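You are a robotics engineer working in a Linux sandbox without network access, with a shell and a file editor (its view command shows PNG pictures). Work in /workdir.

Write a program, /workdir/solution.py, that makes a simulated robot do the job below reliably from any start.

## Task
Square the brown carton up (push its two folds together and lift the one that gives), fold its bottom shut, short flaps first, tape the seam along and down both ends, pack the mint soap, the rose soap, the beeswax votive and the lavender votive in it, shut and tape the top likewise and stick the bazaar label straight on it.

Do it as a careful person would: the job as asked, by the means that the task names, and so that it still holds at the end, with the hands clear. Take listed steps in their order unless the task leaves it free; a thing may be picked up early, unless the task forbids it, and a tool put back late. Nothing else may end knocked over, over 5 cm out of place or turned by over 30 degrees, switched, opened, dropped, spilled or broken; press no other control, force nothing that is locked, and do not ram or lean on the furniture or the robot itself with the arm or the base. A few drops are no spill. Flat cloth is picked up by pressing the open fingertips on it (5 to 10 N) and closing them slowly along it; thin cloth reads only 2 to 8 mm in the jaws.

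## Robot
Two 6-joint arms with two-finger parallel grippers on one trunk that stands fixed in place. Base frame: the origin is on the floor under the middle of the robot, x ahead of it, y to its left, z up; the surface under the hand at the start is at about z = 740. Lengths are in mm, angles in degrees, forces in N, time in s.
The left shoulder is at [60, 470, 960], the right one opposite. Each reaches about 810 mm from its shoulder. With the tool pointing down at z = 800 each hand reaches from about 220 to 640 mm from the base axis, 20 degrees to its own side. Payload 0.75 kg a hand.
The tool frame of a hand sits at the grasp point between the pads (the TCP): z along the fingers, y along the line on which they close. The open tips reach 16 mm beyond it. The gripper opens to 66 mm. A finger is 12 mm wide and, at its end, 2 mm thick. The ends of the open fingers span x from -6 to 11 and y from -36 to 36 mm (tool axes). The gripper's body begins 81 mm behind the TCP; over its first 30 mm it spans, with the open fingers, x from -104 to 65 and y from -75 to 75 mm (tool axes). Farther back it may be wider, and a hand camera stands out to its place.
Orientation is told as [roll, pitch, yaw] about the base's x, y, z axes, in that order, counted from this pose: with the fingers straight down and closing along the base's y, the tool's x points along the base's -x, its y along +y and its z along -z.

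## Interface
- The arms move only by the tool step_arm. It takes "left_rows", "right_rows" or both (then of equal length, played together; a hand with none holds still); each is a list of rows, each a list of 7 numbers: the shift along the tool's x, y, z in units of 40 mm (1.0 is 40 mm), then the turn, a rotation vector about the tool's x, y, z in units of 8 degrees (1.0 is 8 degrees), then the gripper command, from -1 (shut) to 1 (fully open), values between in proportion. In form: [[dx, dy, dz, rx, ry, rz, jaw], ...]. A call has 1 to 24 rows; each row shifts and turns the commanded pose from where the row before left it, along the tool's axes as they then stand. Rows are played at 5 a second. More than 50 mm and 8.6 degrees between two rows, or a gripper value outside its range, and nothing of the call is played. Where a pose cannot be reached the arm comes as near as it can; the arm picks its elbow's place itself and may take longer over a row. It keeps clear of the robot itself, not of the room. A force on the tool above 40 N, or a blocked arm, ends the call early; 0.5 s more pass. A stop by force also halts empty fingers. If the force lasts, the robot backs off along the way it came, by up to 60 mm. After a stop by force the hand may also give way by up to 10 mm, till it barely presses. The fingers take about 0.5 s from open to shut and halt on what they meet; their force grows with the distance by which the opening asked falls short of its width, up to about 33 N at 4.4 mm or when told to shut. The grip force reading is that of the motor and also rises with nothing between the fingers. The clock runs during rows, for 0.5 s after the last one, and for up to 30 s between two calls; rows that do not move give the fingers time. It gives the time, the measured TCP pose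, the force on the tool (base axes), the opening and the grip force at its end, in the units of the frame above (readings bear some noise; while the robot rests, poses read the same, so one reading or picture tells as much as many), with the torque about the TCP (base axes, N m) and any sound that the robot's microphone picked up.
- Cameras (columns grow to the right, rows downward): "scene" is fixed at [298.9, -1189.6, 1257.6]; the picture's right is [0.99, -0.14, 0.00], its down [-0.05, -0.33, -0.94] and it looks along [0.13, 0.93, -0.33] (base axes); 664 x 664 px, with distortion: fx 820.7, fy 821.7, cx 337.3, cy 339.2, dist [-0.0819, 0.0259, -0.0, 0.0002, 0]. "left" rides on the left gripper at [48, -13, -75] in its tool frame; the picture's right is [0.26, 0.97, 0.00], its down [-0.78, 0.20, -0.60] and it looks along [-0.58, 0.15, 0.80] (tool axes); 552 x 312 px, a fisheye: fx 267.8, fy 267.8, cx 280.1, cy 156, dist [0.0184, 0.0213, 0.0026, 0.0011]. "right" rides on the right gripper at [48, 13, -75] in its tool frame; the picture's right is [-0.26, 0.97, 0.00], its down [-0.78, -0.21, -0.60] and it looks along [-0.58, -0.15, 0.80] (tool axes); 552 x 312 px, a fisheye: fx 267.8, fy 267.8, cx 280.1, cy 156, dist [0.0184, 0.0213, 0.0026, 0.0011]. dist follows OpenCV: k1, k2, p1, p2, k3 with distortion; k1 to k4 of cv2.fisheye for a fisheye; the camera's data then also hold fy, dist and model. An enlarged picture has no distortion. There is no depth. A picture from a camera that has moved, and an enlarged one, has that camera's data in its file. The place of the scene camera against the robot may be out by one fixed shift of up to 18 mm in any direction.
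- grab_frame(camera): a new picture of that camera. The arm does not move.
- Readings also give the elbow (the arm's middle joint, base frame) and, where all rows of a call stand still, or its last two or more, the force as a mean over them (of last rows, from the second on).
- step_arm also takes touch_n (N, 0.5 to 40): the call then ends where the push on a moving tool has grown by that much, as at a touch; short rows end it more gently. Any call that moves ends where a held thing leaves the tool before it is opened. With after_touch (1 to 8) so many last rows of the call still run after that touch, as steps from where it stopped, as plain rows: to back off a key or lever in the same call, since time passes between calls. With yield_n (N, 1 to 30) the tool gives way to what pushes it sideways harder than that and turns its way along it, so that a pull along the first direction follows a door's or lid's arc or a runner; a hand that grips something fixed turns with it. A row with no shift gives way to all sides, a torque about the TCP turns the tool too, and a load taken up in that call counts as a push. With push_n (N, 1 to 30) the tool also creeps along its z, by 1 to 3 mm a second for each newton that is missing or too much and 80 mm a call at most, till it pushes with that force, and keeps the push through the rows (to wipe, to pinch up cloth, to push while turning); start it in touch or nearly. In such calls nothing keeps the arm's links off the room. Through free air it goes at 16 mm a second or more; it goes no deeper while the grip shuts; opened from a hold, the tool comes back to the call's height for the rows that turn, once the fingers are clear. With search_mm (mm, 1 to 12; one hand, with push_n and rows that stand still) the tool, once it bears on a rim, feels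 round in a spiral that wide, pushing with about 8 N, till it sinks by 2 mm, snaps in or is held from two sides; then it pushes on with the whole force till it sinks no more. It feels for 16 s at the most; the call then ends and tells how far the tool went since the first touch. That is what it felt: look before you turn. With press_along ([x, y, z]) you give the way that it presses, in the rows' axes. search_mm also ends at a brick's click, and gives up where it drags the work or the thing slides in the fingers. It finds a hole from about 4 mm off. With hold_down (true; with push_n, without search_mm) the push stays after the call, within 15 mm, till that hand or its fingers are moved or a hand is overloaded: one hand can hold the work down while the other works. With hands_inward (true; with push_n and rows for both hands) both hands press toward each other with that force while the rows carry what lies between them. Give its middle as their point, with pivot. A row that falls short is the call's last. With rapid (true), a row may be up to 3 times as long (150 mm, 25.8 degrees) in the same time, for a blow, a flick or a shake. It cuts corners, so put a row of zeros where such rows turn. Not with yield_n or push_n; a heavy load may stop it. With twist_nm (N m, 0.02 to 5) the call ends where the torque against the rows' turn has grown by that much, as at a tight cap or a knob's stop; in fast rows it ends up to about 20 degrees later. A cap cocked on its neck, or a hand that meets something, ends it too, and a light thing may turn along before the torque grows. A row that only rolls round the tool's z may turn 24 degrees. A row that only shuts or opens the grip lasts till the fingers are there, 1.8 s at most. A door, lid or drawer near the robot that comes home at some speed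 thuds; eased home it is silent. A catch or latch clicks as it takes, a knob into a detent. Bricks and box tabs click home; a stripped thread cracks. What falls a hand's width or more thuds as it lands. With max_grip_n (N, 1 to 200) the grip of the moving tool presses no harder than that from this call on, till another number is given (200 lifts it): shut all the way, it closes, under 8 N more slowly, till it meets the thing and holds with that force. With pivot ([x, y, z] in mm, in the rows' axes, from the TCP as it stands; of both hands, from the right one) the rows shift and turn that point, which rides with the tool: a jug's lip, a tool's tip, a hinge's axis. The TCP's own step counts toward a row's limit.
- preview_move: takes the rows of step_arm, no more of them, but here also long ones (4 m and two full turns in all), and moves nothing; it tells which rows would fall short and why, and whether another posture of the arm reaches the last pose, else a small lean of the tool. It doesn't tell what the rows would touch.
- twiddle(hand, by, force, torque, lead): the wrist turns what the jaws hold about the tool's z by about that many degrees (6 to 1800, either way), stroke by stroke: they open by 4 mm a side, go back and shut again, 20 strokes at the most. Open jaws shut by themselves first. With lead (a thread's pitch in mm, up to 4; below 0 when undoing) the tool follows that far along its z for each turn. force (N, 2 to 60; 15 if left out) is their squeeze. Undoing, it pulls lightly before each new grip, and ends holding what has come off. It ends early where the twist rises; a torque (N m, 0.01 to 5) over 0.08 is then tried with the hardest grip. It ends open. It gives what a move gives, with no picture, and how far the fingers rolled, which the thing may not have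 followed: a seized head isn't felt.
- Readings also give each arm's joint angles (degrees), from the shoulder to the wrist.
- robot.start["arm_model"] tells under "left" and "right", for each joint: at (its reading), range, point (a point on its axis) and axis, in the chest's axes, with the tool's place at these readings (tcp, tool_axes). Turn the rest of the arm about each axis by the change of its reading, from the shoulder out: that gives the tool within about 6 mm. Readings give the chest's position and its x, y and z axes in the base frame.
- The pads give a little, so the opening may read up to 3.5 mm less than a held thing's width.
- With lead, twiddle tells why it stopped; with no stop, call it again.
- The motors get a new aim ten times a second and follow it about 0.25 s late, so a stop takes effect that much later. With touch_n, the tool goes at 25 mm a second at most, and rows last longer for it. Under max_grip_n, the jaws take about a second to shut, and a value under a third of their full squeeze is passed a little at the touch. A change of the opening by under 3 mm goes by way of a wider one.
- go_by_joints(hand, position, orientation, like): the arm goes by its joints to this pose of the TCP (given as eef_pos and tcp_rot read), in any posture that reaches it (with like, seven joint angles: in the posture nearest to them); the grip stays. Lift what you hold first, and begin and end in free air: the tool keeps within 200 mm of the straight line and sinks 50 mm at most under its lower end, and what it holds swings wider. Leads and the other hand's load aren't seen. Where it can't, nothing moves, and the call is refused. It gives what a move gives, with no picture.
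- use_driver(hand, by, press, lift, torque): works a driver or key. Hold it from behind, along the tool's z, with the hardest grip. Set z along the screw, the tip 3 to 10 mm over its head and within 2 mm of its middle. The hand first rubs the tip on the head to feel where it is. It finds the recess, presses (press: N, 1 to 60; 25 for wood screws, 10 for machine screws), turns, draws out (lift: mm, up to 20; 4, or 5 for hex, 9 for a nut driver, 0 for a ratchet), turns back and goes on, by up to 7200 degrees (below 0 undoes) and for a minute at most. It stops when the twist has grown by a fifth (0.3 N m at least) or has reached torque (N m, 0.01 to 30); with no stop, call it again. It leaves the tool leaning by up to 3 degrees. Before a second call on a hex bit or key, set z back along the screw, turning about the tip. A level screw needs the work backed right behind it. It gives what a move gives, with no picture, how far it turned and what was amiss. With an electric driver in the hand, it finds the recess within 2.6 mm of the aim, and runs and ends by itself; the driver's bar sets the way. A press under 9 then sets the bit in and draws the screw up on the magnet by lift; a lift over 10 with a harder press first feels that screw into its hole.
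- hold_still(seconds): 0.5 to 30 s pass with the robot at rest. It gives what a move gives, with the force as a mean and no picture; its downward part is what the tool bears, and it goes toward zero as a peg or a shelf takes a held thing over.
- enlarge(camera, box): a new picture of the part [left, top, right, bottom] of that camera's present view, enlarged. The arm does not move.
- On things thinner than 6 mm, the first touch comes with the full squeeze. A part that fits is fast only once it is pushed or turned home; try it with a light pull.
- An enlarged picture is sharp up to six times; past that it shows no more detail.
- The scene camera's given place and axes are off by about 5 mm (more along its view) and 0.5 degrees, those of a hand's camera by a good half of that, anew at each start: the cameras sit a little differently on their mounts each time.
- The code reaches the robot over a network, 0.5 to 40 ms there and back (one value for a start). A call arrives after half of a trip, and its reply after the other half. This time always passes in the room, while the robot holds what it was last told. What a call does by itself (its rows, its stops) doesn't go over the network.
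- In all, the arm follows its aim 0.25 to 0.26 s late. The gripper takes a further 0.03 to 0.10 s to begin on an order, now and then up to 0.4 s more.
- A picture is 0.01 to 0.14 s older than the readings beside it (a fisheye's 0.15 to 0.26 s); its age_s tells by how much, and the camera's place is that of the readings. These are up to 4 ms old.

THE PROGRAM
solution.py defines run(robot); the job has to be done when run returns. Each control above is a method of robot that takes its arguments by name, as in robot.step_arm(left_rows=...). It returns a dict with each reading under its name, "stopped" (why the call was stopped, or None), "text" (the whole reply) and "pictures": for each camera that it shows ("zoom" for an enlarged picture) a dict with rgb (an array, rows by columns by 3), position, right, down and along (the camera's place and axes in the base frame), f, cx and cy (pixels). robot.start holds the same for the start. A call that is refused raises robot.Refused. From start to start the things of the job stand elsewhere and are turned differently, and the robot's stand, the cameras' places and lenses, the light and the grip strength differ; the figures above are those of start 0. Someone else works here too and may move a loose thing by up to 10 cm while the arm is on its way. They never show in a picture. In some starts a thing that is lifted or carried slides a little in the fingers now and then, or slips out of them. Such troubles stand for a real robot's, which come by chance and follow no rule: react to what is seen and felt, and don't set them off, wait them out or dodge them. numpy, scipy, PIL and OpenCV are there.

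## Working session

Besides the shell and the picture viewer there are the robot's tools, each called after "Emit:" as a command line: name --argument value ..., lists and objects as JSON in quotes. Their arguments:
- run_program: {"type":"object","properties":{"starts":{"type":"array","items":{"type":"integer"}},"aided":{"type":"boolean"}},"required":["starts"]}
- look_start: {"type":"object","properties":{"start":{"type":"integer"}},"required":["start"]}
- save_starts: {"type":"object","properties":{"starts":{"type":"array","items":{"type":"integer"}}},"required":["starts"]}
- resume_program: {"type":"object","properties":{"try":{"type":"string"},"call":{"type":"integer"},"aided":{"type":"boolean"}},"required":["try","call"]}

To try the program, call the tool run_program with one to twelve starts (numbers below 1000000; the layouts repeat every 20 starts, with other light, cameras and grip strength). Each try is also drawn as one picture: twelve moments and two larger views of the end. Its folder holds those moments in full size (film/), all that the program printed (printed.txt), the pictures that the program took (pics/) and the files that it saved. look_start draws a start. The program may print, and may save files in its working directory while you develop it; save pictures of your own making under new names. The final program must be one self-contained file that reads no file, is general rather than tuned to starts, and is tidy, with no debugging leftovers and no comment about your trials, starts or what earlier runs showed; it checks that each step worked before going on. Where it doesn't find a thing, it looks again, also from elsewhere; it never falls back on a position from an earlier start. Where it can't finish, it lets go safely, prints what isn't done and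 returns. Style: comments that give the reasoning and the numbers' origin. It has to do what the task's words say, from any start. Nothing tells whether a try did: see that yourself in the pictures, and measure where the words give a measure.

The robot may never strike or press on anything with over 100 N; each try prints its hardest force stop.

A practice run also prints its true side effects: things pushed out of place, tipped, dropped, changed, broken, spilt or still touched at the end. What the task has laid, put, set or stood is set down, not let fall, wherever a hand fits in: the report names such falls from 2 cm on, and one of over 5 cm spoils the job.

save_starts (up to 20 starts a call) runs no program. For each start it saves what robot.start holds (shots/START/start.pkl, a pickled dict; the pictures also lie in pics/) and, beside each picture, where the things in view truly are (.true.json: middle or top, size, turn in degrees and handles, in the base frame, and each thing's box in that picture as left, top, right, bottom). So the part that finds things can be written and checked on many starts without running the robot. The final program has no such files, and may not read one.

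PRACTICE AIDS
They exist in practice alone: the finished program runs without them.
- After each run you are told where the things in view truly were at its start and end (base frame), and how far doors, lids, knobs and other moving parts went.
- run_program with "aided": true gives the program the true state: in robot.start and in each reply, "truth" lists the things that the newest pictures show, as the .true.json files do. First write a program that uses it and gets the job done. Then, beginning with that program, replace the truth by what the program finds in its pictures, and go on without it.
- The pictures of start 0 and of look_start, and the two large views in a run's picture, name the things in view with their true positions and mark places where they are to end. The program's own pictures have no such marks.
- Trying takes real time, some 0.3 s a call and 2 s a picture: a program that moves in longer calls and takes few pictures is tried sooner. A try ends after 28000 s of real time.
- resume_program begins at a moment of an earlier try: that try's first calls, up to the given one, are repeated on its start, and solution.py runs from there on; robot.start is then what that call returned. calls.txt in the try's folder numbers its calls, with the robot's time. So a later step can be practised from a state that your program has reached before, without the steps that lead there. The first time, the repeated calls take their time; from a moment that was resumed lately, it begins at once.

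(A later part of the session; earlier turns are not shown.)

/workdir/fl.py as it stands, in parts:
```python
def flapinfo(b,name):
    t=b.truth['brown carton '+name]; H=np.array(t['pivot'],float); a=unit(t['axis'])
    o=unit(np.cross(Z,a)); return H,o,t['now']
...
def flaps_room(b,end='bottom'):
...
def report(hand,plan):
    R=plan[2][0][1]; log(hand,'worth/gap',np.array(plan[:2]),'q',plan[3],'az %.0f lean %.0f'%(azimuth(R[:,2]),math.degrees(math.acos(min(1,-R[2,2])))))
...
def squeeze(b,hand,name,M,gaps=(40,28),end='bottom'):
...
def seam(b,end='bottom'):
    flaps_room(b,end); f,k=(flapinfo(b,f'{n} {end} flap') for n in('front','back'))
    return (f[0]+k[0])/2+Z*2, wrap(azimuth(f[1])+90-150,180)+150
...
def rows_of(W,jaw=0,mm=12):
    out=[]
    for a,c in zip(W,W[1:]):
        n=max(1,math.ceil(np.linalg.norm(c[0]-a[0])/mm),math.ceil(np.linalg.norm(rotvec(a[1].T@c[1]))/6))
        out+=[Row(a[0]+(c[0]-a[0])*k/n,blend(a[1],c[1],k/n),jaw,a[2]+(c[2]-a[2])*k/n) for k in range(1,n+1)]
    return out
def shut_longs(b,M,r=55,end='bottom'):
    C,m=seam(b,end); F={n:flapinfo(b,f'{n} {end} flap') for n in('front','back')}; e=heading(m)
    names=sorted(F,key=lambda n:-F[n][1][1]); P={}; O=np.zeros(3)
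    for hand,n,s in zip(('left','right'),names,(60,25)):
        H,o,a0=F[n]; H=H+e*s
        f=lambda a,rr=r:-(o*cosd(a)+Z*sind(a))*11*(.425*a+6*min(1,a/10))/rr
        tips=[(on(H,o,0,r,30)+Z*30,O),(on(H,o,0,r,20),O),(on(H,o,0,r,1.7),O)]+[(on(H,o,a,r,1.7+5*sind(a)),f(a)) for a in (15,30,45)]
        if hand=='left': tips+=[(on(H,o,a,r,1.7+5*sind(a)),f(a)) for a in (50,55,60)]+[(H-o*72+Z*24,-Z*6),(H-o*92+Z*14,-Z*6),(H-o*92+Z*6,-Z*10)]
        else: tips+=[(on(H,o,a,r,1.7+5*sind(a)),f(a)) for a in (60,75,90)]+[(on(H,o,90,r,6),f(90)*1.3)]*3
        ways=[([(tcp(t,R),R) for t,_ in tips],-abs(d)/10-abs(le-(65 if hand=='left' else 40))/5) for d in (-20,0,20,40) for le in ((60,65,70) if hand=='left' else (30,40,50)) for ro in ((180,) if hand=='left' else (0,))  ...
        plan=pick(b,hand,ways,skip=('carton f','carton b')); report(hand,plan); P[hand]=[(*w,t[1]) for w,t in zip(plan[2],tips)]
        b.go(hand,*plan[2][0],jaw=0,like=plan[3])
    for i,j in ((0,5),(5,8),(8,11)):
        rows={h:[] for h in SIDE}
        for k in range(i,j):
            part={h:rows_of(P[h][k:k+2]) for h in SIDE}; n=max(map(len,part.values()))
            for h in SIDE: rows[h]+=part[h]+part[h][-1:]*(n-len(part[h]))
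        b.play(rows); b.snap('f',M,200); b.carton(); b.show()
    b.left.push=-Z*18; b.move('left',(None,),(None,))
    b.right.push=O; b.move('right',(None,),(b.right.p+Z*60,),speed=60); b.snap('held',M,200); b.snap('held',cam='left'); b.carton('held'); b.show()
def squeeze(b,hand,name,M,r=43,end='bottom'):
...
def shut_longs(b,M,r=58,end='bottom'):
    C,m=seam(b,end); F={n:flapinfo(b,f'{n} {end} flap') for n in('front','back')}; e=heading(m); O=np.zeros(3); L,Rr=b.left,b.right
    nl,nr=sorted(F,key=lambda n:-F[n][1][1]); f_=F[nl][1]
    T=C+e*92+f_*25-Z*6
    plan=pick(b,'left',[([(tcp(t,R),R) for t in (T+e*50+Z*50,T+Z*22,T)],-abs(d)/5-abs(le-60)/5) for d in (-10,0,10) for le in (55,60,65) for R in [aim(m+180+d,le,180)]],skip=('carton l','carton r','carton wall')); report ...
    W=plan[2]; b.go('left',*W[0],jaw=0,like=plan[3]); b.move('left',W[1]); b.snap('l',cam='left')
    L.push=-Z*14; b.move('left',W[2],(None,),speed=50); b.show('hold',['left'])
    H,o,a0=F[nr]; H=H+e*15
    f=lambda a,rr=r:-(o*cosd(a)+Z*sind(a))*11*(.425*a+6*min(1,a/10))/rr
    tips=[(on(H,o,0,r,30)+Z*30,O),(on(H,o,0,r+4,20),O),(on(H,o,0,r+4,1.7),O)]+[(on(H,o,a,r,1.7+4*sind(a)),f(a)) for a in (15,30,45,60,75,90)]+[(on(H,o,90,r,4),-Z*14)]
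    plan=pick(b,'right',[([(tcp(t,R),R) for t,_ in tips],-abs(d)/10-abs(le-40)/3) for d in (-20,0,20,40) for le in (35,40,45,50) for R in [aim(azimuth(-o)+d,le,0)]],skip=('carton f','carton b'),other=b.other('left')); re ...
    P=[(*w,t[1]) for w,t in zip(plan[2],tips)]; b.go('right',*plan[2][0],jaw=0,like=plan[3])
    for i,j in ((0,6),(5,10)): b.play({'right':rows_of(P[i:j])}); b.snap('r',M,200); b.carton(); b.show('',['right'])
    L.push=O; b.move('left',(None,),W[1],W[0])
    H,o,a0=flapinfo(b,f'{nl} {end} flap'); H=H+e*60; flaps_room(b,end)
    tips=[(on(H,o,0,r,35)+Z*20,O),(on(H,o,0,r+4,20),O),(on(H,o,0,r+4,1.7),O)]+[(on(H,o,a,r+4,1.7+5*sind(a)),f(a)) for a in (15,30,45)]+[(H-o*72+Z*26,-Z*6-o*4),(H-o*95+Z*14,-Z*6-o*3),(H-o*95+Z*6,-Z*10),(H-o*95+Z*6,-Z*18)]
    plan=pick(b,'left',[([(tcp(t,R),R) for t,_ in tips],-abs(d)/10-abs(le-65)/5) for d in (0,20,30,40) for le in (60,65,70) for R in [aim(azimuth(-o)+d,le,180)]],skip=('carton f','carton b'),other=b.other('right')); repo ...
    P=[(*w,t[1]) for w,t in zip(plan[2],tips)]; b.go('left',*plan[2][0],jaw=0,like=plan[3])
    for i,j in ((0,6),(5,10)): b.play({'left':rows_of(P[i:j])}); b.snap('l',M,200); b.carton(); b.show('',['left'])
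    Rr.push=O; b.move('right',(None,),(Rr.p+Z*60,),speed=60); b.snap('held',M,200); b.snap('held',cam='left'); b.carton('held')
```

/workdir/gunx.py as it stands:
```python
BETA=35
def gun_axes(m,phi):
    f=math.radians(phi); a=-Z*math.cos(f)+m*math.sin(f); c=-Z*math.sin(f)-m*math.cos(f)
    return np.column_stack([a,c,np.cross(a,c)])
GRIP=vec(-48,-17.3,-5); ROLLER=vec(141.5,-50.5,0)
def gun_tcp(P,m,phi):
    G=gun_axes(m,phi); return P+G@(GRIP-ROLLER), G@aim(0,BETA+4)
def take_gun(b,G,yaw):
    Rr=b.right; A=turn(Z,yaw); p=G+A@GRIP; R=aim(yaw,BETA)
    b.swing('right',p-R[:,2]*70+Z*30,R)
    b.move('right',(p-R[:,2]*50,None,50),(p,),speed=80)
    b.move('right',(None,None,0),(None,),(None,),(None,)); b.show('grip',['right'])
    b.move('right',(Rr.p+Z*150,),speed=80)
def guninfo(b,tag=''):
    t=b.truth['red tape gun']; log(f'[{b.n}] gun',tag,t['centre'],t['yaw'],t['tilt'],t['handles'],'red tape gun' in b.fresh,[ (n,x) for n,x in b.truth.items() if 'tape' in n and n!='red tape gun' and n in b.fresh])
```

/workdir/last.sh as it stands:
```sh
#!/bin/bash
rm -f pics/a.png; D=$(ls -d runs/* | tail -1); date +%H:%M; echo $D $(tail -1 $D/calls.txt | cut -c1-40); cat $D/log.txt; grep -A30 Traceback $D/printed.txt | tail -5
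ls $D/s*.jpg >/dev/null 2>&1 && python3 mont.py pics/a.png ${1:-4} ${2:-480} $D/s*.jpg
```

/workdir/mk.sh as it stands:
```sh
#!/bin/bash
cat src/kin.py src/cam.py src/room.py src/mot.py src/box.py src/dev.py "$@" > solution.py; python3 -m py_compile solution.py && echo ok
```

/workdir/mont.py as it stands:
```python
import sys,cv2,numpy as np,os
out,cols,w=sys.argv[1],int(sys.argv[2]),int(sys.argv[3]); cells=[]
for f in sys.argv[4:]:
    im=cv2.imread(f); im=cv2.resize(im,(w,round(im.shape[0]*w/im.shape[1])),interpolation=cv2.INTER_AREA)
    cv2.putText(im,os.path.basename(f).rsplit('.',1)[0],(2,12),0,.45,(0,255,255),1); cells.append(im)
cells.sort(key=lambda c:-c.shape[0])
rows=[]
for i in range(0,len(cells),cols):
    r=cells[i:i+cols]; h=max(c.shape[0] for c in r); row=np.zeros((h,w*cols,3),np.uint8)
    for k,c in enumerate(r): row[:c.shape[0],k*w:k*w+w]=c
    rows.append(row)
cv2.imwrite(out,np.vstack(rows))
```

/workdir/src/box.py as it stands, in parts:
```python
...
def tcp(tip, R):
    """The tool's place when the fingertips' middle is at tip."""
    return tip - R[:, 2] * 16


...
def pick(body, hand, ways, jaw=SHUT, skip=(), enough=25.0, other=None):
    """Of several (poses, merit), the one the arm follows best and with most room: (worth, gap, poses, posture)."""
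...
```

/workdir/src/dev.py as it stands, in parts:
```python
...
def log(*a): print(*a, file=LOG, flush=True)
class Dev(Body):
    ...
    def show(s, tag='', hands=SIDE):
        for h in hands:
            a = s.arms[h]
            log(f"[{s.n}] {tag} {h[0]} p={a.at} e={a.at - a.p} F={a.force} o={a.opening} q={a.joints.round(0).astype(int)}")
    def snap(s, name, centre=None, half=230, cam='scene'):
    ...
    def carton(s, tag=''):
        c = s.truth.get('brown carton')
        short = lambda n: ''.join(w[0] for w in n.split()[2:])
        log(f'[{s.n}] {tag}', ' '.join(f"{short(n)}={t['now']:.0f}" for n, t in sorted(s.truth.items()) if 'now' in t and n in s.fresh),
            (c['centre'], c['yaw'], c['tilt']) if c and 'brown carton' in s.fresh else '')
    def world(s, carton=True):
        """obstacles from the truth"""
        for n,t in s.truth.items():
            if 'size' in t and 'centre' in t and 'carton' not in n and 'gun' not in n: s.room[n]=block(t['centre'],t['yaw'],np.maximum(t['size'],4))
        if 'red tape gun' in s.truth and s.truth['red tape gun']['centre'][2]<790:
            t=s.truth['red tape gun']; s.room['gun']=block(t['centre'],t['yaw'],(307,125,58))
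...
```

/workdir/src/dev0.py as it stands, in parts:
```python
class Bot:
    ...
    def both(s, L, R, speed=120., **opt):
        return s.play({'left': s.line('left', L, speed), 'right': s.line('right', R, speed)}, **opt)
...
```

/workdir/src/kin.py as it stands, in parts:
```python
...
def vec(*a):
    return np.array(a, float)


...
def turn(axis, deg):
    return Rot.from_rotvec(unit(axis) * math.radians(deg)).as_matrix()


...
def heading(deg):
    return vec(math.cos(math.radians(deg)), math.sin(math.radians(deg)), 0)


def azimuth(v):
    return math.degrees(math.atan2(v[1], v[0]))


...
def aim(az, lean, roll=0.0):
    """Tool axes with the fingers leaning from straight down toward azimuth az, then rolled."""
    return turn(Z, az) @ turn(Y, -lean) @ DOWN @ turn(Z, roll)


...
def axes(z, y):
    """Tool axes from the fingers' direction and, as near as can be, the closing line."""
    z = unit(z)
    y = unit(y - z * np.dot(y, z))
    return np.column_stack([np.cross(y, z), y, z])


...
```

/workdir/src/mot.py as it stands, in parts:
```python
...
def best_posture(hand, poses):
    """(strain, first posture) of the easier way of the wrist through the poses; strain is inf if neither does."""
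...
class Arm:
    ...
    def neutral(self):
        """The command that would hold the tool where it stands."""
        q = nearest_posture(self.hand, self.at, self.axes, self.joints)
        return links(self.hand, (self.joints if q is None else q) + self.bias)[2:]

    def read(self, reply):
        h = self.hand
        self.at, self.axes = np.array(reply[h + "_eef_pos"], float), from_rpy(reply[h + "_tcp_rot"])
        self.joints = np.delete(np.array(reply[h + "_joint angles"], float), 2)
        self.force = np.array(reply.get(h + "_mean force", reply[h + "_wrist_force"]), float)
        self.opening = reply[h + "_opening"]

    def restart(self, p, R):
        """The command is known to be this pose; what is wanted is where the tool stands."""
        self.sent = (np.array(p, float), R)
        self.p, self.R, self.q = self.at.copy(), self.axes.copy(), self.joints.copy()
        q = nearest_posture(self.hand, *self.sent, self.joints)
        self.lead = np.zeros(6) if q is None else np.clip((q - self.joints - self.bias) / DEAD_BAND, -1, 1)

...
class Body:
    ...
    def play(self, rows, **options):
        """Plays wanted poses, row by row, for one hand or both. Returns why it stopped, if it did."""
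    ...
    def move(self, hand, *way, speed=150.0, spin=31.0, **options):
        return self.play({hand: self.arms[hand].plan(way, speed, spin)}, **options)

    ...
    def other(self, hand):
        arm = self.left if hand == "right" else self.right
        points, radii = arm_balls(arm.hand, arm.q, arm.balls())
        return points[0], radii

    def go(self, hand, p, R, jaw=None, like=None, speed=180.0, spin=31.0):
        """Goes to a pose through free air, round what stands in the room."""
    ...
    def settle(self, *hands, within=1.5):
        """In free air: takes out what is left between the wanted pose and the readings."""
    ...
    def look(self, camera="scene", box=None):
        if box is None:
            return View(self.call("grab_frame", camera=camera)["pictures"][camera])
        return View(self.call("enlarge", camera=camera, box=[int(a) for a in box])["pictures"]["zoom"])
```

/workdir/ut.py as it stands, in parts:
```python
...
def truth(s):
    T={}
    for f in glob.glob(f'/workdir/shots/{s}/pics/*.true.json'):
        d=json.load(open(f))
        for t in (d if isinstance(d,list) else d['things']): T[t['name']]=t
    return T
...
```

View /workdir/pics/a.png

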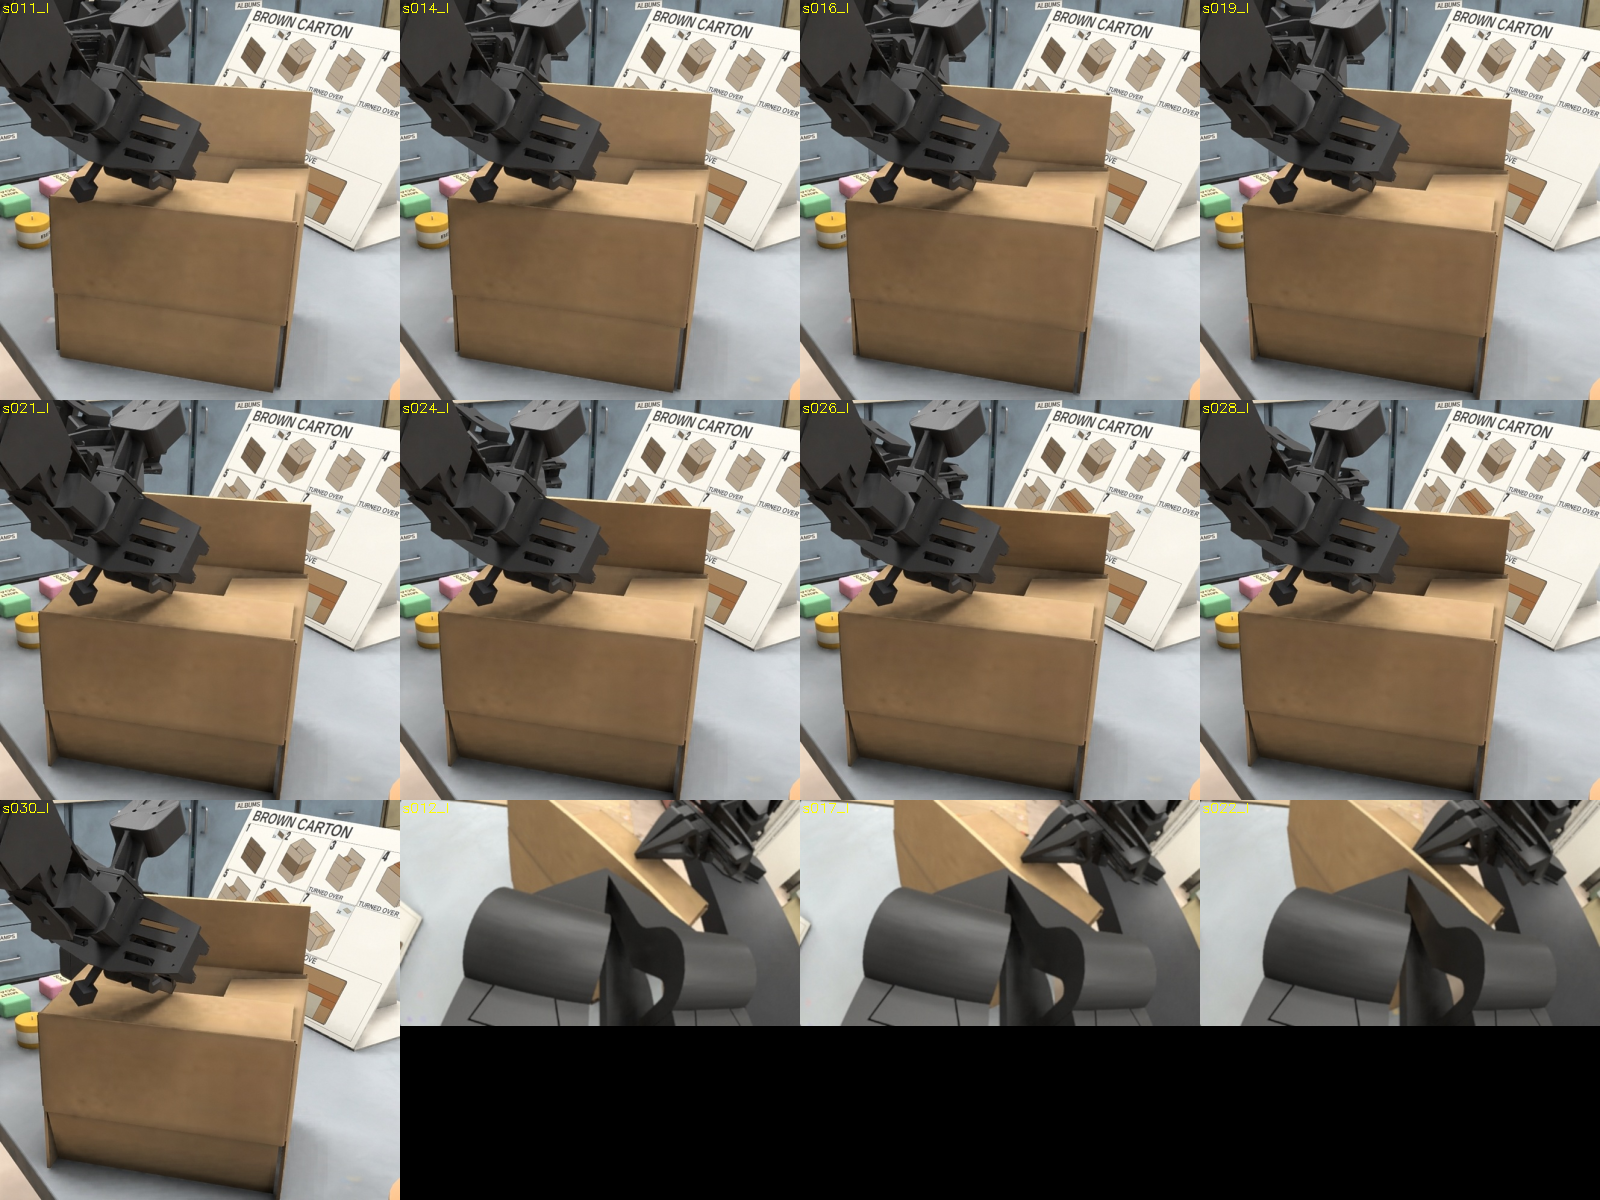

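```bash
cd /workdir
python3 - <<'E'
s=open('fl.py').read()
i=s.rindex("    H,o,a0=F[nr]; H=H+e*15")
s=s[:i]+'''    H,o,a0=F[nr]; H=H-e*15
    tips=[(H-o*x+Z*z,-o*fx-Z*fz) for x,z,fx,fz in ((-35,90,0,0),(-25,62,0,0),(-2,62,0,0),(20,58,3,0),(50,48,4,3),(56,25,3,6),(46,5,0,11),(46,3,0,16))]
    plan=pick(b,'right',[([(tcp(t,R),R) for t,_ in tips],-abs(d)/10-abs(le-40)/3) for d in (-20,0,20,40) for le in (35,40,45,50) for R in [aim(azimuth(-o)+d,le,0)]],skip=('carton f','carton b'),other=b.other('left')); report('right',plan)
    P=[(*w,t[1]) for w,t in zip(plan[2],tips)]; b.go('right',*plan[2][0],jaw=0,like=plan[3])
    for i,j in ((0,5),(4,8)): b.play({'right':rows_of(P[i:j])}); b.look(); b.carton(); b.show('',['right'])
    L.push=O; b.move('left',(None,),W[1],W[0]); flaps_room(b,end)
    H,o,a0=flapinfo(b,f'{nl} {end} flap'); H=H+e*55
    tips=[(H-o*x+Z*z,-o*fx-Z*fz) for x,z,fx,fz in ((-40,85,0,0),(-28,66,0,0),(-2,66,0,0),(30,62,3,0),(70,56,5,2),(115,46,4,4),(112,25,2,6),(110,8,1,12),(110,6,0,18))]
    plan=pick(b,'left',[([(tcp(t,R),R) for t,_ in tips],-abs(d)/10-abs(le-68)/5) for d in (0,20,30,40,50) for le in (60,65,70) for R in [aim(azimuth(-o)+d,le,180)]],skip=('carton f','carton b'),other=b.other('right')); report('left',plan)
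    P=[(*w,t[1]) for w,t in zip(plan[2],tips)]; b.go('left',*plan[2][0],jaw=0,like=plan[3])
    for i,j in ((0,5),(4,6),(5,9)): b.play({'left':rows_of(P[i:j])}); b.snap('l',M,200); b.carton(); b.show('',['left'])
    Rr.push=O; b.move('right',(None,),(Rr.p+Z*60,),speed=60); b.snap('held',M,200); b.snap('held',cam='left'); b.carton('held')
'''
open('fl.py','w').write(s)
E
cat > exp.py <<'E'
def run(robot):
    b=Dev(robot); b.look(); b.world(); M=vec(440,-190,900)
    for n in ('left bottom flap','right bottom flap'):
        b.look('right'); b.look(); a=flapinfo(b,n)[2] if 'brown carton '+n in b.truth else 99; log(n,a)
        if a<86: squeeze(b,'right',n,M)
    log('LONG'); shut_longs(b,M)
E
./mk.sh gunx.py sq.py fl.py tp.py exp.py; python3 dry.py 13 045 12; cat /tmp/dry/log.txt | grep worth
```

```text
ok
dry ok 30 calls 38 s
left worth/gap [16.1 38.6] q [ 67.3  23.2  98.5 -98.3  25.4 -68.2] az -39 lean 65
right worth/gap [-20.8 -16.6] q [ 41.1 -16.6 122.3 -17.4  42.5  30.1] az 21 lean 35
left worth/gap [-26.2 -19.6] q [ 37.7  46.9  45.3  54.8  56.3 109.4] az -89 lean 60
```

Emit:
resume_program --try "044_start13" --call 115 --aided true

```text
start 13: the program ran to its end; ended at 191 s after 39 calls; force stops 0; side effects: bazaar carton front bottom is still touched; picture: runs/048_start13/film.png
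truly, at the start (base frame, mm): brown carton middle [460.0, -50.0, 742.0], turned -90.0 degrees; mint soap middle [413.0, 246.0, 753.0], turned -174.0 degrees; brown carton inside top [415.0, -50.0, 818.0], turned -90.0 degrees; rose soap middle [516.0, 263.0, 753.0], turned -86.0 degrees; beeswax votive middle [401.0, 97.0, 758.0], turned 82.0 degrees; lavender votive middle [643.0, 102.0, 758.0], turned 173.0 degrees; bazaar label middle [625.0, 220.0, 815.0], turned -90.0 degrees; brown carton front bottom flap middle [371.0, -50.0, 742.0], turned to 0.0 degrees (shut 90.0, open 0.0); brown carton left bottom flap middle [375.0, -15.0, 748.0], turned to 0.0 degrees (shut 90.0, open 0.0); brown carton back bottom flap middle [371.0, -200.0, 751.0], turned to 0.0 degrees (shut 90.0, open 0.0); brown carton left wall middle [460.0, -15.0, 748.0], turned to 2.0 degrees (shut 90.0, open 0.0); brown carton back wall middle [460.0, -200.0, 751.0], turned to 178.0 degrees (shut 90.0, open 0.0); brown carton right bottom flap middle [375.0, -235.0, 744.0], turned to -0.0 degrees (shut 90.0, open 0.0); label feeder middle [651.0, 220.0, 777.0], turned -90.0 degrees; brown carton right wall middle [460.0, -235.0, 744.0], turned to 2.0 degrees (shut 90.0, open 0.0); brown carton left top flap middle [545.0, -15.0, 748.0], turned to 0.0 degrees (shut 90.0, open 0.0)
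truly, at the end (base frame, mm): brown carton middle [547.0, -66.0, 865.0], turned 151.0 degrees; mint soap middle [413.0, 246.0, 753.0], turned -174.0 degrees; brown carton inside top [511.0, -133.0, 910.0], turned 151.0 degrees; rose soap middle [516.0, 263.0, 753.0], turned -86.0 degrees; beeswax votive middle [402.0, 118.0, 758.0], turned 81.0 degrees; brown carton right bottom flap middle [442.0, -98.0, 911.0], turned to 92.1 degrees (shut 90.0, open 0.0); brown carton back bottom flap middle [468.0, -198.0, 955.0], turned to -1.4 degrees (shut 90.0, open 0.0); brown carton right wall middle [409.0, -79.0, 866.0], turned to 87.4 degrees (shut 90.0, open 0.0); brown carton front bottom flap middle [529.0, -99.0, 916.0], turned to 90.3 degrees (shut 90.0, open 0.0); brown carton back wall middle [468.0, -198.0, 867.0], turned to 92.6 degrees (shut 90.0, open 0.0); brown carton left bottom flap middle [573.0, -166.0, 913.0], turned to 90.1 degrees (shut 90.0, open 0.0); brown carton right top flap middle [409.0, -79.0, 781.0], turned to -0.1 degrees (shut 90.0, open 0.0); brown carton back top flap middle [467.0, -200.0, 778.0], turned to -1.5 degrees (shut 90.0, open 0.0); brown carton left wall middle [606.0, -186.0, 866.0], turned to 87.4 degrees (shut 90.0, open 0.0); brown carton left top flap middle [605.0, -186.0, 781.0], turned to 0.1 degrees (shut 90.0, open 0.0); red tape gun middle [504.0, -451.0, 769.0], turned 10.0 degrees
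truly, parts that move: brown carton front bottom flap turns from 90 (shut) to 0 (open) degrees: 0 at the start, -1.4 to 90.3 on the way, 90.3 at the end; brown carton left bottom flap turns from 90 (shut) to 0 (open) degrees: 0 at the start, 0 to 163.8 on the way, 90.1 at the end; brown carton back bottom flap turns from 90 (shut) to 0 (open) degrees: 0 at the start, -1.9 to 8.3 on the way, -1.4 at the end; brown carton left wall turns from 90 (shut) to 0 (open) degrees: 2 at the start, 2 to 88 on the way, 87.4 at the end; brown carton back wall turns from 90 (shut) to 0 (open) degrees: 178 at the start, 92 to 178 on the way, 92.6 at the end; brown carton right bottom flap turns from 90 (shut) to 0 (open) degrees: -0 at the start, -0 to 115 on the way, 92.1 at the end; brown carton right wall turns from 90 (shut) to 0 (open) degrees: 2 at the start, 2 to 88 on the way, 87.4 at the end; brown carton left top flap turns from 90 (shut) to 0 (open) degrees: 0 at the start, 0 to 0.1 on the way, 0.1 at the end
```

```bash
cd /workdir && ./last.sh 5 350 | sed -n '1,2p;/LONG/,$p' | cut -c1-150
```

```text
20:14
runs/048_start13 154 190.9 s grab_frame
LONG
left worth/gap [14.5 38.7] q [  66.5   22.7   99.5 -100.5   24.1  -66.8] az -40 lean 65
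[20] hold l p=[400.8 -76.  926.5] e=[ 1.4 -0.6  6.7] F=[-2.3  4.2 20.1] o=0.0 q=[  65   35   88 -104   22  -63]
right worth/gap [-15.7 -12. ] q [ 42.1 -16.2 121.8 -18.7  42.9  32.5] az 20 lean 35
[23]  bbf=5 btf=-1 bw=93 fbf=-1 lbf=90 lw=87 rbf=108 rtf=-0 rw=87 ([535.0, -83.0, 872.0], 150.0, 89)
[23]  r p=[ 428.9 -203.2  973.1] e=[ 0.5 -2.5 -5. ] F=[-7.6 -7.5  0.8] o=0.0 q=[ 41   2 111 -22  36  36]
[25]  bbf=6 btf=0 bw=92 fbf=-1 lbf=89 lw=88 rbf=109 rtf=-0 rw=88 ([534.0, -79.0, 873.0], 152.0, 90)
[25]  r p=[ 424.  -204.4  926.2] e=[-1.3 -1.2 -6.9] F=[ 2.2  2.6 17.1] o=0.0 q=[ 42   6 116 -27  28  45]
left worth/gap [0.3 7.4] q [29.2 46.1 51.8 71.6 67.5 89.6] az -98 lean 70
[32]  bbf=8 btf=3 bw=92 fbf=16 lbf=89 lw=88 rbf=92 rtf=-0 rw=88 ([537.0, -87.0, 872.0], 151.0, 90)
[32]  l p=[462.  -87.9 992.1] e=[-4.  -4.3  5.6] F=[-9.9 14.6  3.3] o=0.0 q=[41 51 47 72 57 93]
[34]  bbf=8 btf=3 bw=92 fbf=41 lbf=89 lw=88 rbf=92 rtf=-0 rw=88 ([537.0, -87.0, 872.0], 151.0, 90)
[34]  l p=[ 439.7 -126.7  977.8] e=[-5.1 -3.4  1.3] F=[-8.8 13.3  4.2] o=0.0 q=[45 56 41 70 54 96]
[36]  bbf=-2 btf=-7 bw=93 fbf=90 ftf=10 lbf=90 rbf=92 rtf=-0 rw=87 ([542.0, -74.0, 872.0], 151.0, 90)
[36]  l p=[ 432.  -125.1  920.1] e=[-15.1  -6.3 -16.4] F=[  8.3 -12.3  14.9] o=0.0 q=[46 58 46 72 52 87]
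[39] held bbf=-1 btf=-2 bw=93 fbf=90 ftf=11 lbf=90 lw=87 rbf=92 rtf=-0 rw=87 ([547.0, -66.0, 865.0], 151.0, 89)
```

View /workdir/pics/a.png

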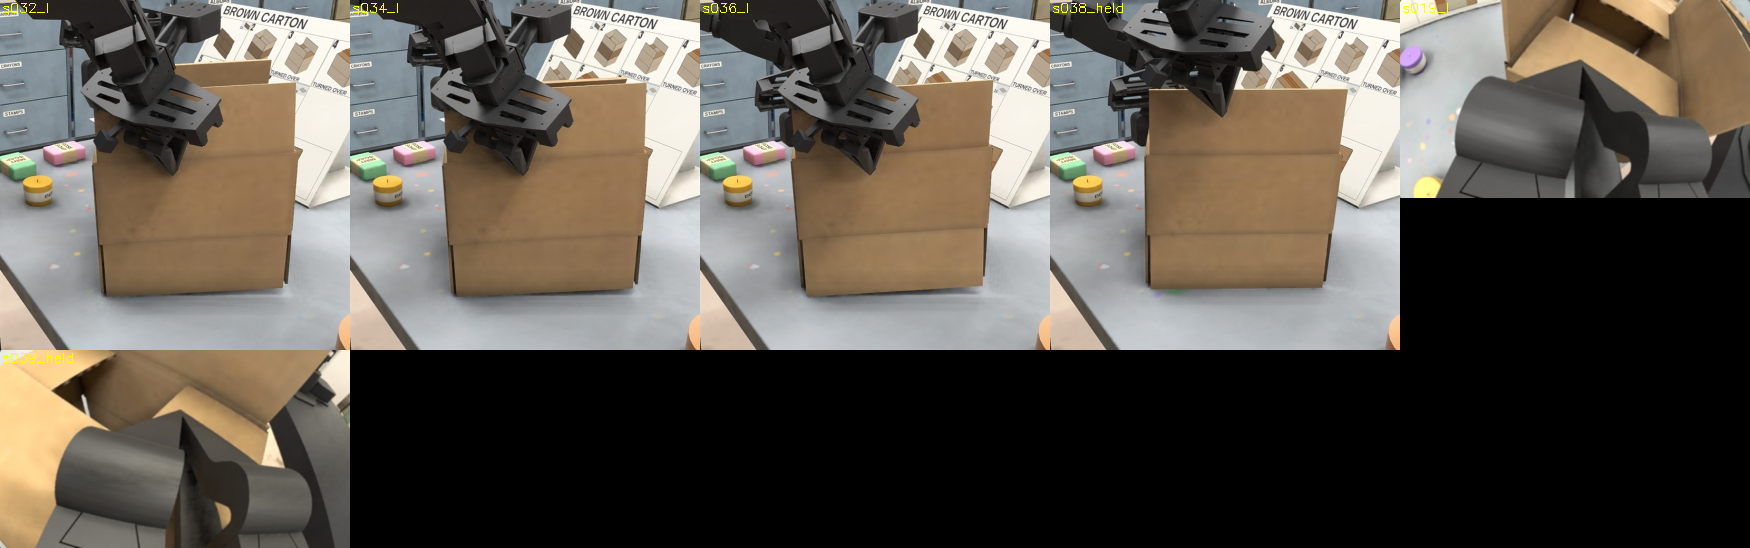

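```bash
cd /workdir
python3 - <<'E'
s=open('fl.py').read()
i=s.rindex("def shut_longs")
s=s[:i]+'''def both(b,P,i,j):
    rows={h:[] for h in P}
    for k in range(i,j):
        part={h:rows_of(P[h][k:k+2]) for h in P}; n=max(map(len,part.values()))
        for h in P: rows[h]+=[part[h][min(len(part[h])-1,math.ceil((t+1)*len(part[h])/n)-1)] for t in range(n)]
    return b.play(rows)
def shut_longs(b,M,end='bottom'):
    C,m=seam(b,end); F={n:flapinfo(b,f'{n} {end} flap') for n in('front','back')}; e=heading(m); O=np.zeros(3); L,Rr=b.left,b.right
    nl,nr=sorted(F,key=lambda n:-F[n][1][1])
    def tipsof(n,s,*T):
        H,o,_=flapinfo(b,f'{n} {end} flap'); return [(H+e*s-o*x+Z*z,-o*fx-Z*fz) for x,z,fx,fz in T]
    plough=((-40,66,0,0),(-28,66,0,0),(-2,66,0,0),(30,62,3,0),(70,56,5,2),(110,46,4,4),(108,25,2,6),(106,8,1,12),(106,6,0,18))
    back=tipsof(nl,25,(-35,66,0,0),(-25,-15,0,0),(-5,-15,0,0),(-5,-15,2.5,0),(-5,-15,3.5,0),(-5,-15,2.5,0),(-5,-15,0,0),(-5,-15,0,0))
    plan=pick(b,'left',[([(tcp(t,R),R) for t,_ in back+tipsof(nl,62,*plough)],-abs(d)/10-abs(le-68)/5) for d in (0,20,30,40,50) for le in (60,65,70) for R in [aim(azimuth(-F[nl][1])+d,le,180)]],skip=('carton',)); report('left',plan)
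    RL=plan[2][0][1]; P={'left':[(tcp(t,RL),RL,f) for t,f in back]}; b.go('left',*P['left'][0][:2],jaw=0,like=plan[3])
    tips=tipsof(nr,15,(-35,90,0,0),(-25,62,0,0),(-2,62,0,0),(22,58,3,0),(54,48,4,3),(58,25,3,6),(50,5,0,11),(50,3,0,18))
    plan=pick(b,'right',[([(tcp(t,R),R) for t,_ in tips],-abs(d)/10-abs(le-40)/3) for d in (-20,0,20,40) for le in (35,40,45,50) for R in [aim(azimuth(-F[nr][1])+d,le,0)]],skip=('carton f','carton b'),other=b.other('left')); report('right',plan)
    P['right']=[(*w,t[1]) for w,t in zip(plan[2],tips)]; b.go('right',*plan[2][0],jaw=0,like=plan[3])
    for i,j in ((0,4),(4,7)): both(b,P,i,j); b.snap('r',M,200); b.carton(); b.show()
    P=[P['left'][-1],P['left'][1]]+[(tcp(t,RL),RL,f) for t,f in tipsof(nl,62,*plough)]
    for i,j in ((0,7),(6,8),(7,11)): b.play({'left':rows_of(P[i:j])}); b.snap('l',M,200); b.carton(); b.show('',['left'])
    Rr.push=O; b.move('right',(None,),(Rr.p+Z*60,),speed=60); b.snap('held',M,200); b.snap('held',cam='left'); b.carton('held')
'''
open('fl.py','w').write(s)
E
./mk.sh gunx.py sq.py fl.py tp.py exp.py; python3 dry.py 13 045 12; cat /tmp/dry/log.txt | grep worth
```

```text
ok
dry ok 21 calls 20 s
left worth/gap [13.7 86.9] q [37.6 54.7 40.5 68.8 52.5 99. ] az -89 lean 70
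right worth/gap [-1.1  4.9] q [ 49.3 -18.1 125.9 -29.   39.6  45.9] az 21 lean 40
```

Emit:
resume_program --try "044_start13" --call 115 --aided true

```text
start 13: the program ran to its end; ended at 173 s after 30 calls; force stops 0; side effects: bazaar carton back bottom is still touched; bazaar carton front bottom is still touched; picture: runs/049_start13/film.png
truly, at the start (base frame, mm): brown carton middle [460.0, -50.0, 742.0], turned -90.0 degrees; mint soap middle [413.0, 246.0, 753.0], turned -174.0 degrees; brown carton inside top [415.0, -50.0, 818.0], turned -90.0 degrees; rose soap middle [516.0, 263.0, 753.0], turned -86.0 degrees; beeswax votive middle [401.0, 97.0, 758.0], turned 82.0 degrees; lavender votive middle [643.0, 102.0, 758.0], turned 173.0 degrees; bazaar label middle [625.0, 220.0, 815.0], turned -90.0 degrees; brown carton front bottom flap middle [371.0, -50.0, 742.0], turned to 0.0 degrees (shut 90.0, open 0.0); brown carton left bottom flap middle [375.0, -15.0, 748.0], turned to 0.0 degrees (shut 90.0, open 0.0); brown carton back bottom flap middle [371.0, -200.0, 751.0], turned to 0.0 degrees (shut 90.0, open 0.0); brown carton left wall middle [460.0, -15.0, 748.0], turned to 2.0 degrees (shut 90.0, open 0.0); brown carton back wall middle [460.0, -200.0, 751.0], turned to 178.0 degrees (shut 90.0, open 0.0); brown carton right bottom flap middle [375.0, -235.0, 744.0], turned to -0.0 degrees (shut 90.0, open 0.0); label feeder middle [651.0, 220.0, 777.0], turned -90.0 degrees; brown carton right wall middle [460.0, -235.0, 744.0], turned to 2.0 degrees (shut 90.0, open 0.0); brown carton left top flap middle [545.0, -15.0, 748.0], turned to 0.0 degrees (shut 90.0, open 0.0)
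truly, at the end (base frame, mm): brown carton middle [531.0, -110.0, 866.0], turned 132.0 degrees; mint soap middle [413.0, 246.0, 753.0], turned -174.0 degrees; brown carton inside top [474.0, -161.0, 911.0], turned 132.0 degrees; rose soap middle [516.0, 263.0, 753.0], turned -86.0 degrees; beeswax votive middle [402.0, 118.0, 758.0], turned 81.0 degrees; bazaar label middle [625.0, 220.0, 815.0], turned -90.0 degrees; brown carton right bottom flap middle [422.0, -105.0, 911.0], turned to 92.2 degrees (shut 90.0, open 0.0); brown carton back bottom flap middle [441.0, -182.0, 916.0], turned to 90.4 degrees (shut 90.0, open 0.0); brown carton right wall middle [397.0, -75.0, 866.0], turned to 87.4 degrees (shut 90.0, open 0.0); brown carton front bottom flap middle [503.0, -135.0, 916.0], turned to 90.3 degrees (shut 90.0, open 0.0); brown carton back wall middle [413.0, -207.0, 866.0], turned to 92.6 degrees (shut 90.0, open 0.0); brown carton left bottom flap middle [523.0, -212.0, 912.0], turned to 90.6 degrees (shut 90.0, open 0.0); brown carton right top flap middle [397.0, -75.0, 781.0], turned to -0.0 degrees (shut 90.0, open 0.0); brown carton back top flap middle [416.0, -205.0, 778.0], turned to 6.3 degrees (shut 90.0, open 0.0); brown carton left wall middle [547.0, -242.0, 866.0], turned to 87.4 degrees (shut 90.0, open 0.0); brown carton left top flap middle [547.0, -242.0, 781.0], turned to 0.0 degrees (shut 90.0, open 0.0)
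truly, parts that move: brown carton front bottom flap turns from 90 (shut) to 0 (open) degrees: 0 at the start, -1.4 to 90.3 on the way, 90.3 at the end; brown carton left bottom flap turns from 90 (shut) to 0 (open) degrees: 0 at the start, 0 to 167.7 on the way, 90.6 at the end; brown carton back bottom flap turns from 90 (shut) to 0 (open) degrees: 0 at the start, -1.4 to 90.4 on the way, 90.4 at the end; brown carton left wall turns from 90 (shut) to 0 (open) degrees: 2 at the start, 2 to 87.4 on the way, 87.4 at the end; brown carton back wall turns from 90 (shut) to 0 (open) degrees: 178 at the start, 92.6 to 178 on the way, 92.6 at the end; brown carton right bottom flap turns from 90 (shut) to 0 (open) degrees: -0 at the start, -0 to 115 on the way, 92.2 at the end; brown carton right wall turns from 90 (shut) to 0 (open) degrees: 2 at the start, 2 to 87.4 on the way, 87.4 at the end; brown carton left top flap turns from 90 (shut) to 0 (open) degrees: 0 at the start, 0 to 0 on the way, 0 at the end
```

```bash
cd /workdir && ./last.sh 4 350 | sed -n '1,2p;/LONG/,$p' | cut -c1-150
```

```text
20:16
runs/049_start13 145 173.4 s grab_frame
LONG
left worth/gap [15.  85.9] q [37.5 54.2 41.6 69.1 52.3 98.4] az -89 lean 70
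right worth/gap [0.7 6.7] q [ 49.3 -18.1 125.9 -29.   39.6  45.9] az 21 lean 40
[19]  bbf=24 btf=0 bw=93 fbf=-1 ftf=6 lbf=93 lw=87 rbf=93 rtf=-0 rw=87 ([535.0, -105.0, 866.0], 132.0, 88)
[19]  l p=[511.7 -77.4 901.4] e=[15.3 11.3 -6.1] F=[ 5.6  4.2 -0.2] o=0.0 q=[39 59 50 79 46 84]
[19]  r p=[ 408.4 -179.5  972.8] e=[-2.3 -1.4 -4.5] F=[-11.2 -10.2   3.7] o=0.0 q=[ 47   1 115 -33  32  50]
[21]  bbf=90 btf=13 bw=93 fbf=-1 ftf=1 lbf=91 lw=87 rbf=92 rtf=-0 rw=87 ([523.0, -116.0, 866.0], 132.0, 91)
[21]  l p=[498.9 -89.1 903.5] e=[ 2.5 -0.4 -4. ] F=[12.8 -9.4 -4.9] o=0.0 q=[40 59 49 79 46 84]
[21]  r p=[ 408.1 -178.8  936.2] e=[0.5 1.9 3.9] F=[ 1.8  3.9 26.1] o=0.0 q=[ 47   5 119 -43  25  61]
[23]  bbf=90 btf=14 bw=93 fbf=40 ftf=1 lbf=91 lw=87 rbf=92 rtf=-0 rw=87 ([523.0, -116.0, 866.0], 132.0, 91)
[23]  l p=[ 416.7 -111.3  977.1] e=[-13.   -9.5  -1.4] F=[ 5.  -2.2 -0.3] o=0.0 q=[48 43 65 81 41 85]
[25]  bbf=90 btf=14 bw=93 fbf=51 ftf=0 lbf=91 lw=87 rbf=92 rtf=-0 rw=87 ([522.0, -117.0, 866.0], 132.0, 91)
[25]  l p=[ 393.9 -132.7  968.4] e=[-6.1 -4.  -0.1] F=[3.1 1.9 7. ] o=0.0 q=[51 44 66 83 37 83]
[27]  bbf=90 btf=14 bw=93 fbf=90 ftf=0 lbf=91 lw=87 rbf=92 rtf=-0 rw=87 ([522.0, -117.0, 866.0], 132.0, 91)
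[27]  l p=[ 382.4 -135.1  920.5] e=[-20.6  -9.1  -8. ] F=[-2.1 -3.2 19.1] o=0.0 q=[52 47 68 88 36 74]
[30] held bbf=90 btf=6 bw=93 fbf=90 ftf=8 lbf=91 lw=87 rbf=92 rtf=-0 rw=87 ([531.0, -110.0, 866.0], 132.0, 90)
```

View /workdir/pics/a.png

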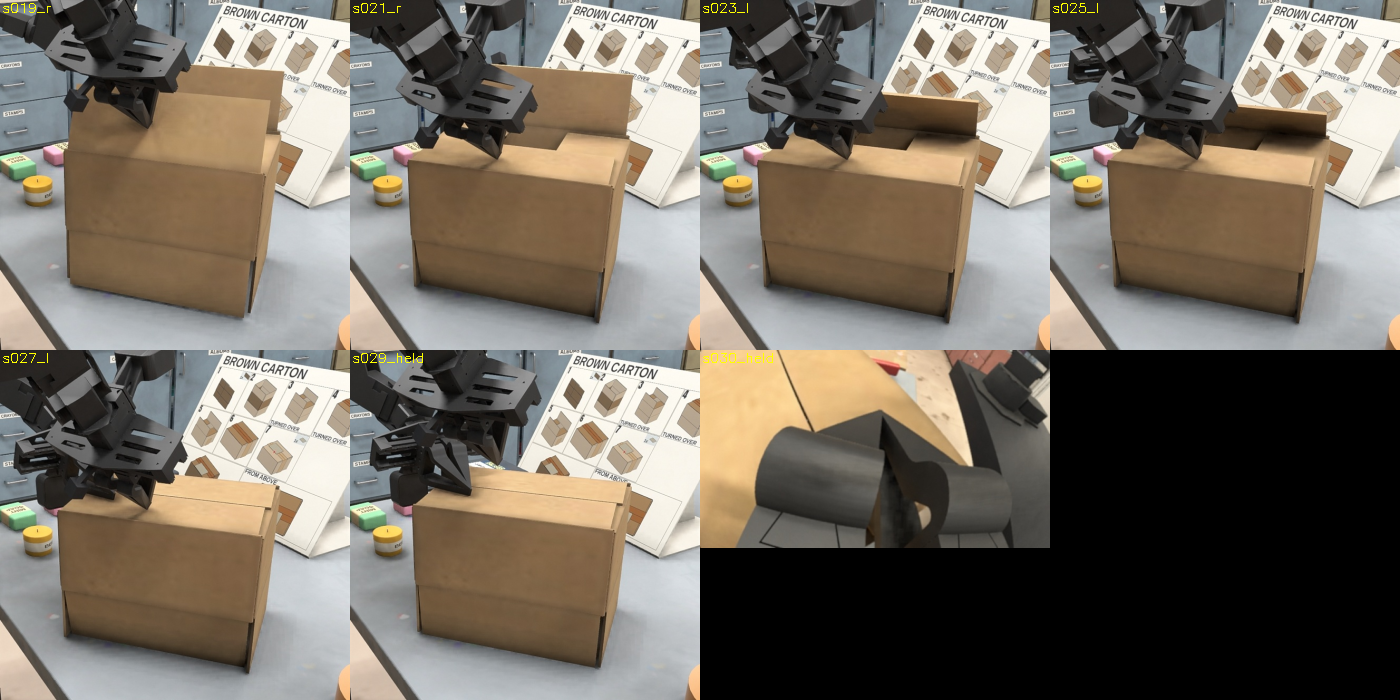

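```bash
cd /workdir
cat > gunx.py <<'E'
GUN=dict(beta=53,roll=180)
def gun_axes(m,phi):
    f=math.radians(phi); a=-Z*math.cos(f)+m*math.sin(f); c=-Z*math.sin(f)-m*math.cos(f)
    return np.column_stack([a,c,np.cross(a,c)])
GRIP=vec(-48,-17.3,-5); ROLLER=vec(141.5,-50.5,0)
def gun_tcp(P,m,phi):
    G=gun_axes(m,phi); return P+G@(GRIP-ROLLER), G@aim(0,GUN['beta'],180)
def take_gun(b,G,yaw,beta=42):
    Rr=b.right; A=turn(Z,yaw); p=G+A@GRIP; R=aim(yaw,beta,180)
    W=[(p-R[:,2]*70+Z*30,R),(p-R[:,2]*50,R),(p,R),(p+Z*150,R)]; strain,q=best_posture('right',W); log('grasp',strain,q)
    b.go('right',*W[0],jaw=50,like=q); b.move('right',W[1],speed=80); b.settle('right'); b.snap('g',cam='right'); b.move('right',W[2],speed=80)
    b.move('right',(None,None,0),(None,),(None,),(None,),max_grip_n=200); b.show('grip',['right']); b.snap('g',cam='right'); guninfo(b)
    b.move('right',W[3],speed=80); b.snap('g',cam='right'); guninfo(b)
def guninfo(b,tag=''):
    t=b.truth['red tape gun']; Rr=b.right
    log(f'[{b.n}] gun',tag,t['centre'],t['yaw'],t['tilt'],'red tape gun' in b.fresh,'in tool',Rr.axes.T@(np.array(t['centre'])-Rr.at),Rr.axes.T@(np.array(t['handles'][0])-Rr.at) if t['handles'] else '',[ (n,x) for n,x in b.truth.items() if 'tape' in n and n!='red tape gun' and n in b.fresh])
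E
cat > exp.py <<'E'
def run(robot):
    b=Dev(robot); b.look(); b.world(); C,m=seam(b); e=heading(m); log(C,m); Rr=b.right
    take_gun(b,vec(504,-451,769),10)
    Rr.bias+=vec(0,-.35,-.2,0,0,0); Rr.restart(*Rr.neutral())
    del b.room['gun']
    T=lambda s,z,phi: gun_tcp(C+e*s+Z*z,e,phi)
    for p0 in (10,5,0,-5,-10):
        W=[T(-150,45,p0),T(-140,-45,p0),T(-122,12,p0),T(0,12,-10),T(110,12,-45),T(125,-55,-45),T(125,-55,-25)]
        strain,q=best_posture('right',W); log(p0,strain,q)
        if strain<1: break
    b.go('right',*W[0],like=q); b.snap('h',cam='right'); guninfo(b); b.snap('h',C-e*110+Z*80,250); guninfo(b); b.show()
E
./mk.sh gunx.py sq.py fl.py tp.py exp.py; python3 dry.py 13 049 100; cat /tmp/dry/log.txt | cut -c1-150
```

```text
ok
dry ok 16 calls 22 s
[ 472. -158.  919.] 132.15786211634435
grasp inf None
[9] grip r p=[ 467.3 -474.9  768.7] e=[7.6 1.4 4.7] F=[1.2 0.2 8.9] o=0.0 q=[ -6  26 137 156  27   9]
[10] gun  [504, -451, 769] 10 0 True in tool [ 29.8 -16.9  27.4]  []
[12] gun  [504, -451, 769] 10 0 True in tool [-79.5 -15.9 143.6]  []
10 1.1668850044197834 [  6.3  35.9  27.5  27.7  89.3 -26. ]
5 0.49915147045587765 [  9.2  29.5  37.5  22.8  83.1 -27.9]
[15] gun  [504, -451, 769] 10 0 True in tool [366.  -72.4 190.3]  []
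[16] gun  [504, -451, 769] 10 0 True in tool [366.  -72.4 190.3]  []
[16]  l p=[ 394.2 -129.6  921.3] e=[ 0.1 -0.5 -0.1] F=[-0.1  0.1  0.3] o=0.0 q=[51 47 68 88 36 74]
[16]  r p=[ 610.1 -300.1 1145. ] e=[0. 0. 0.] F=[1.2 0.2 8.9] o=0.0 q=[  9  30  38  23  83 -28]
```

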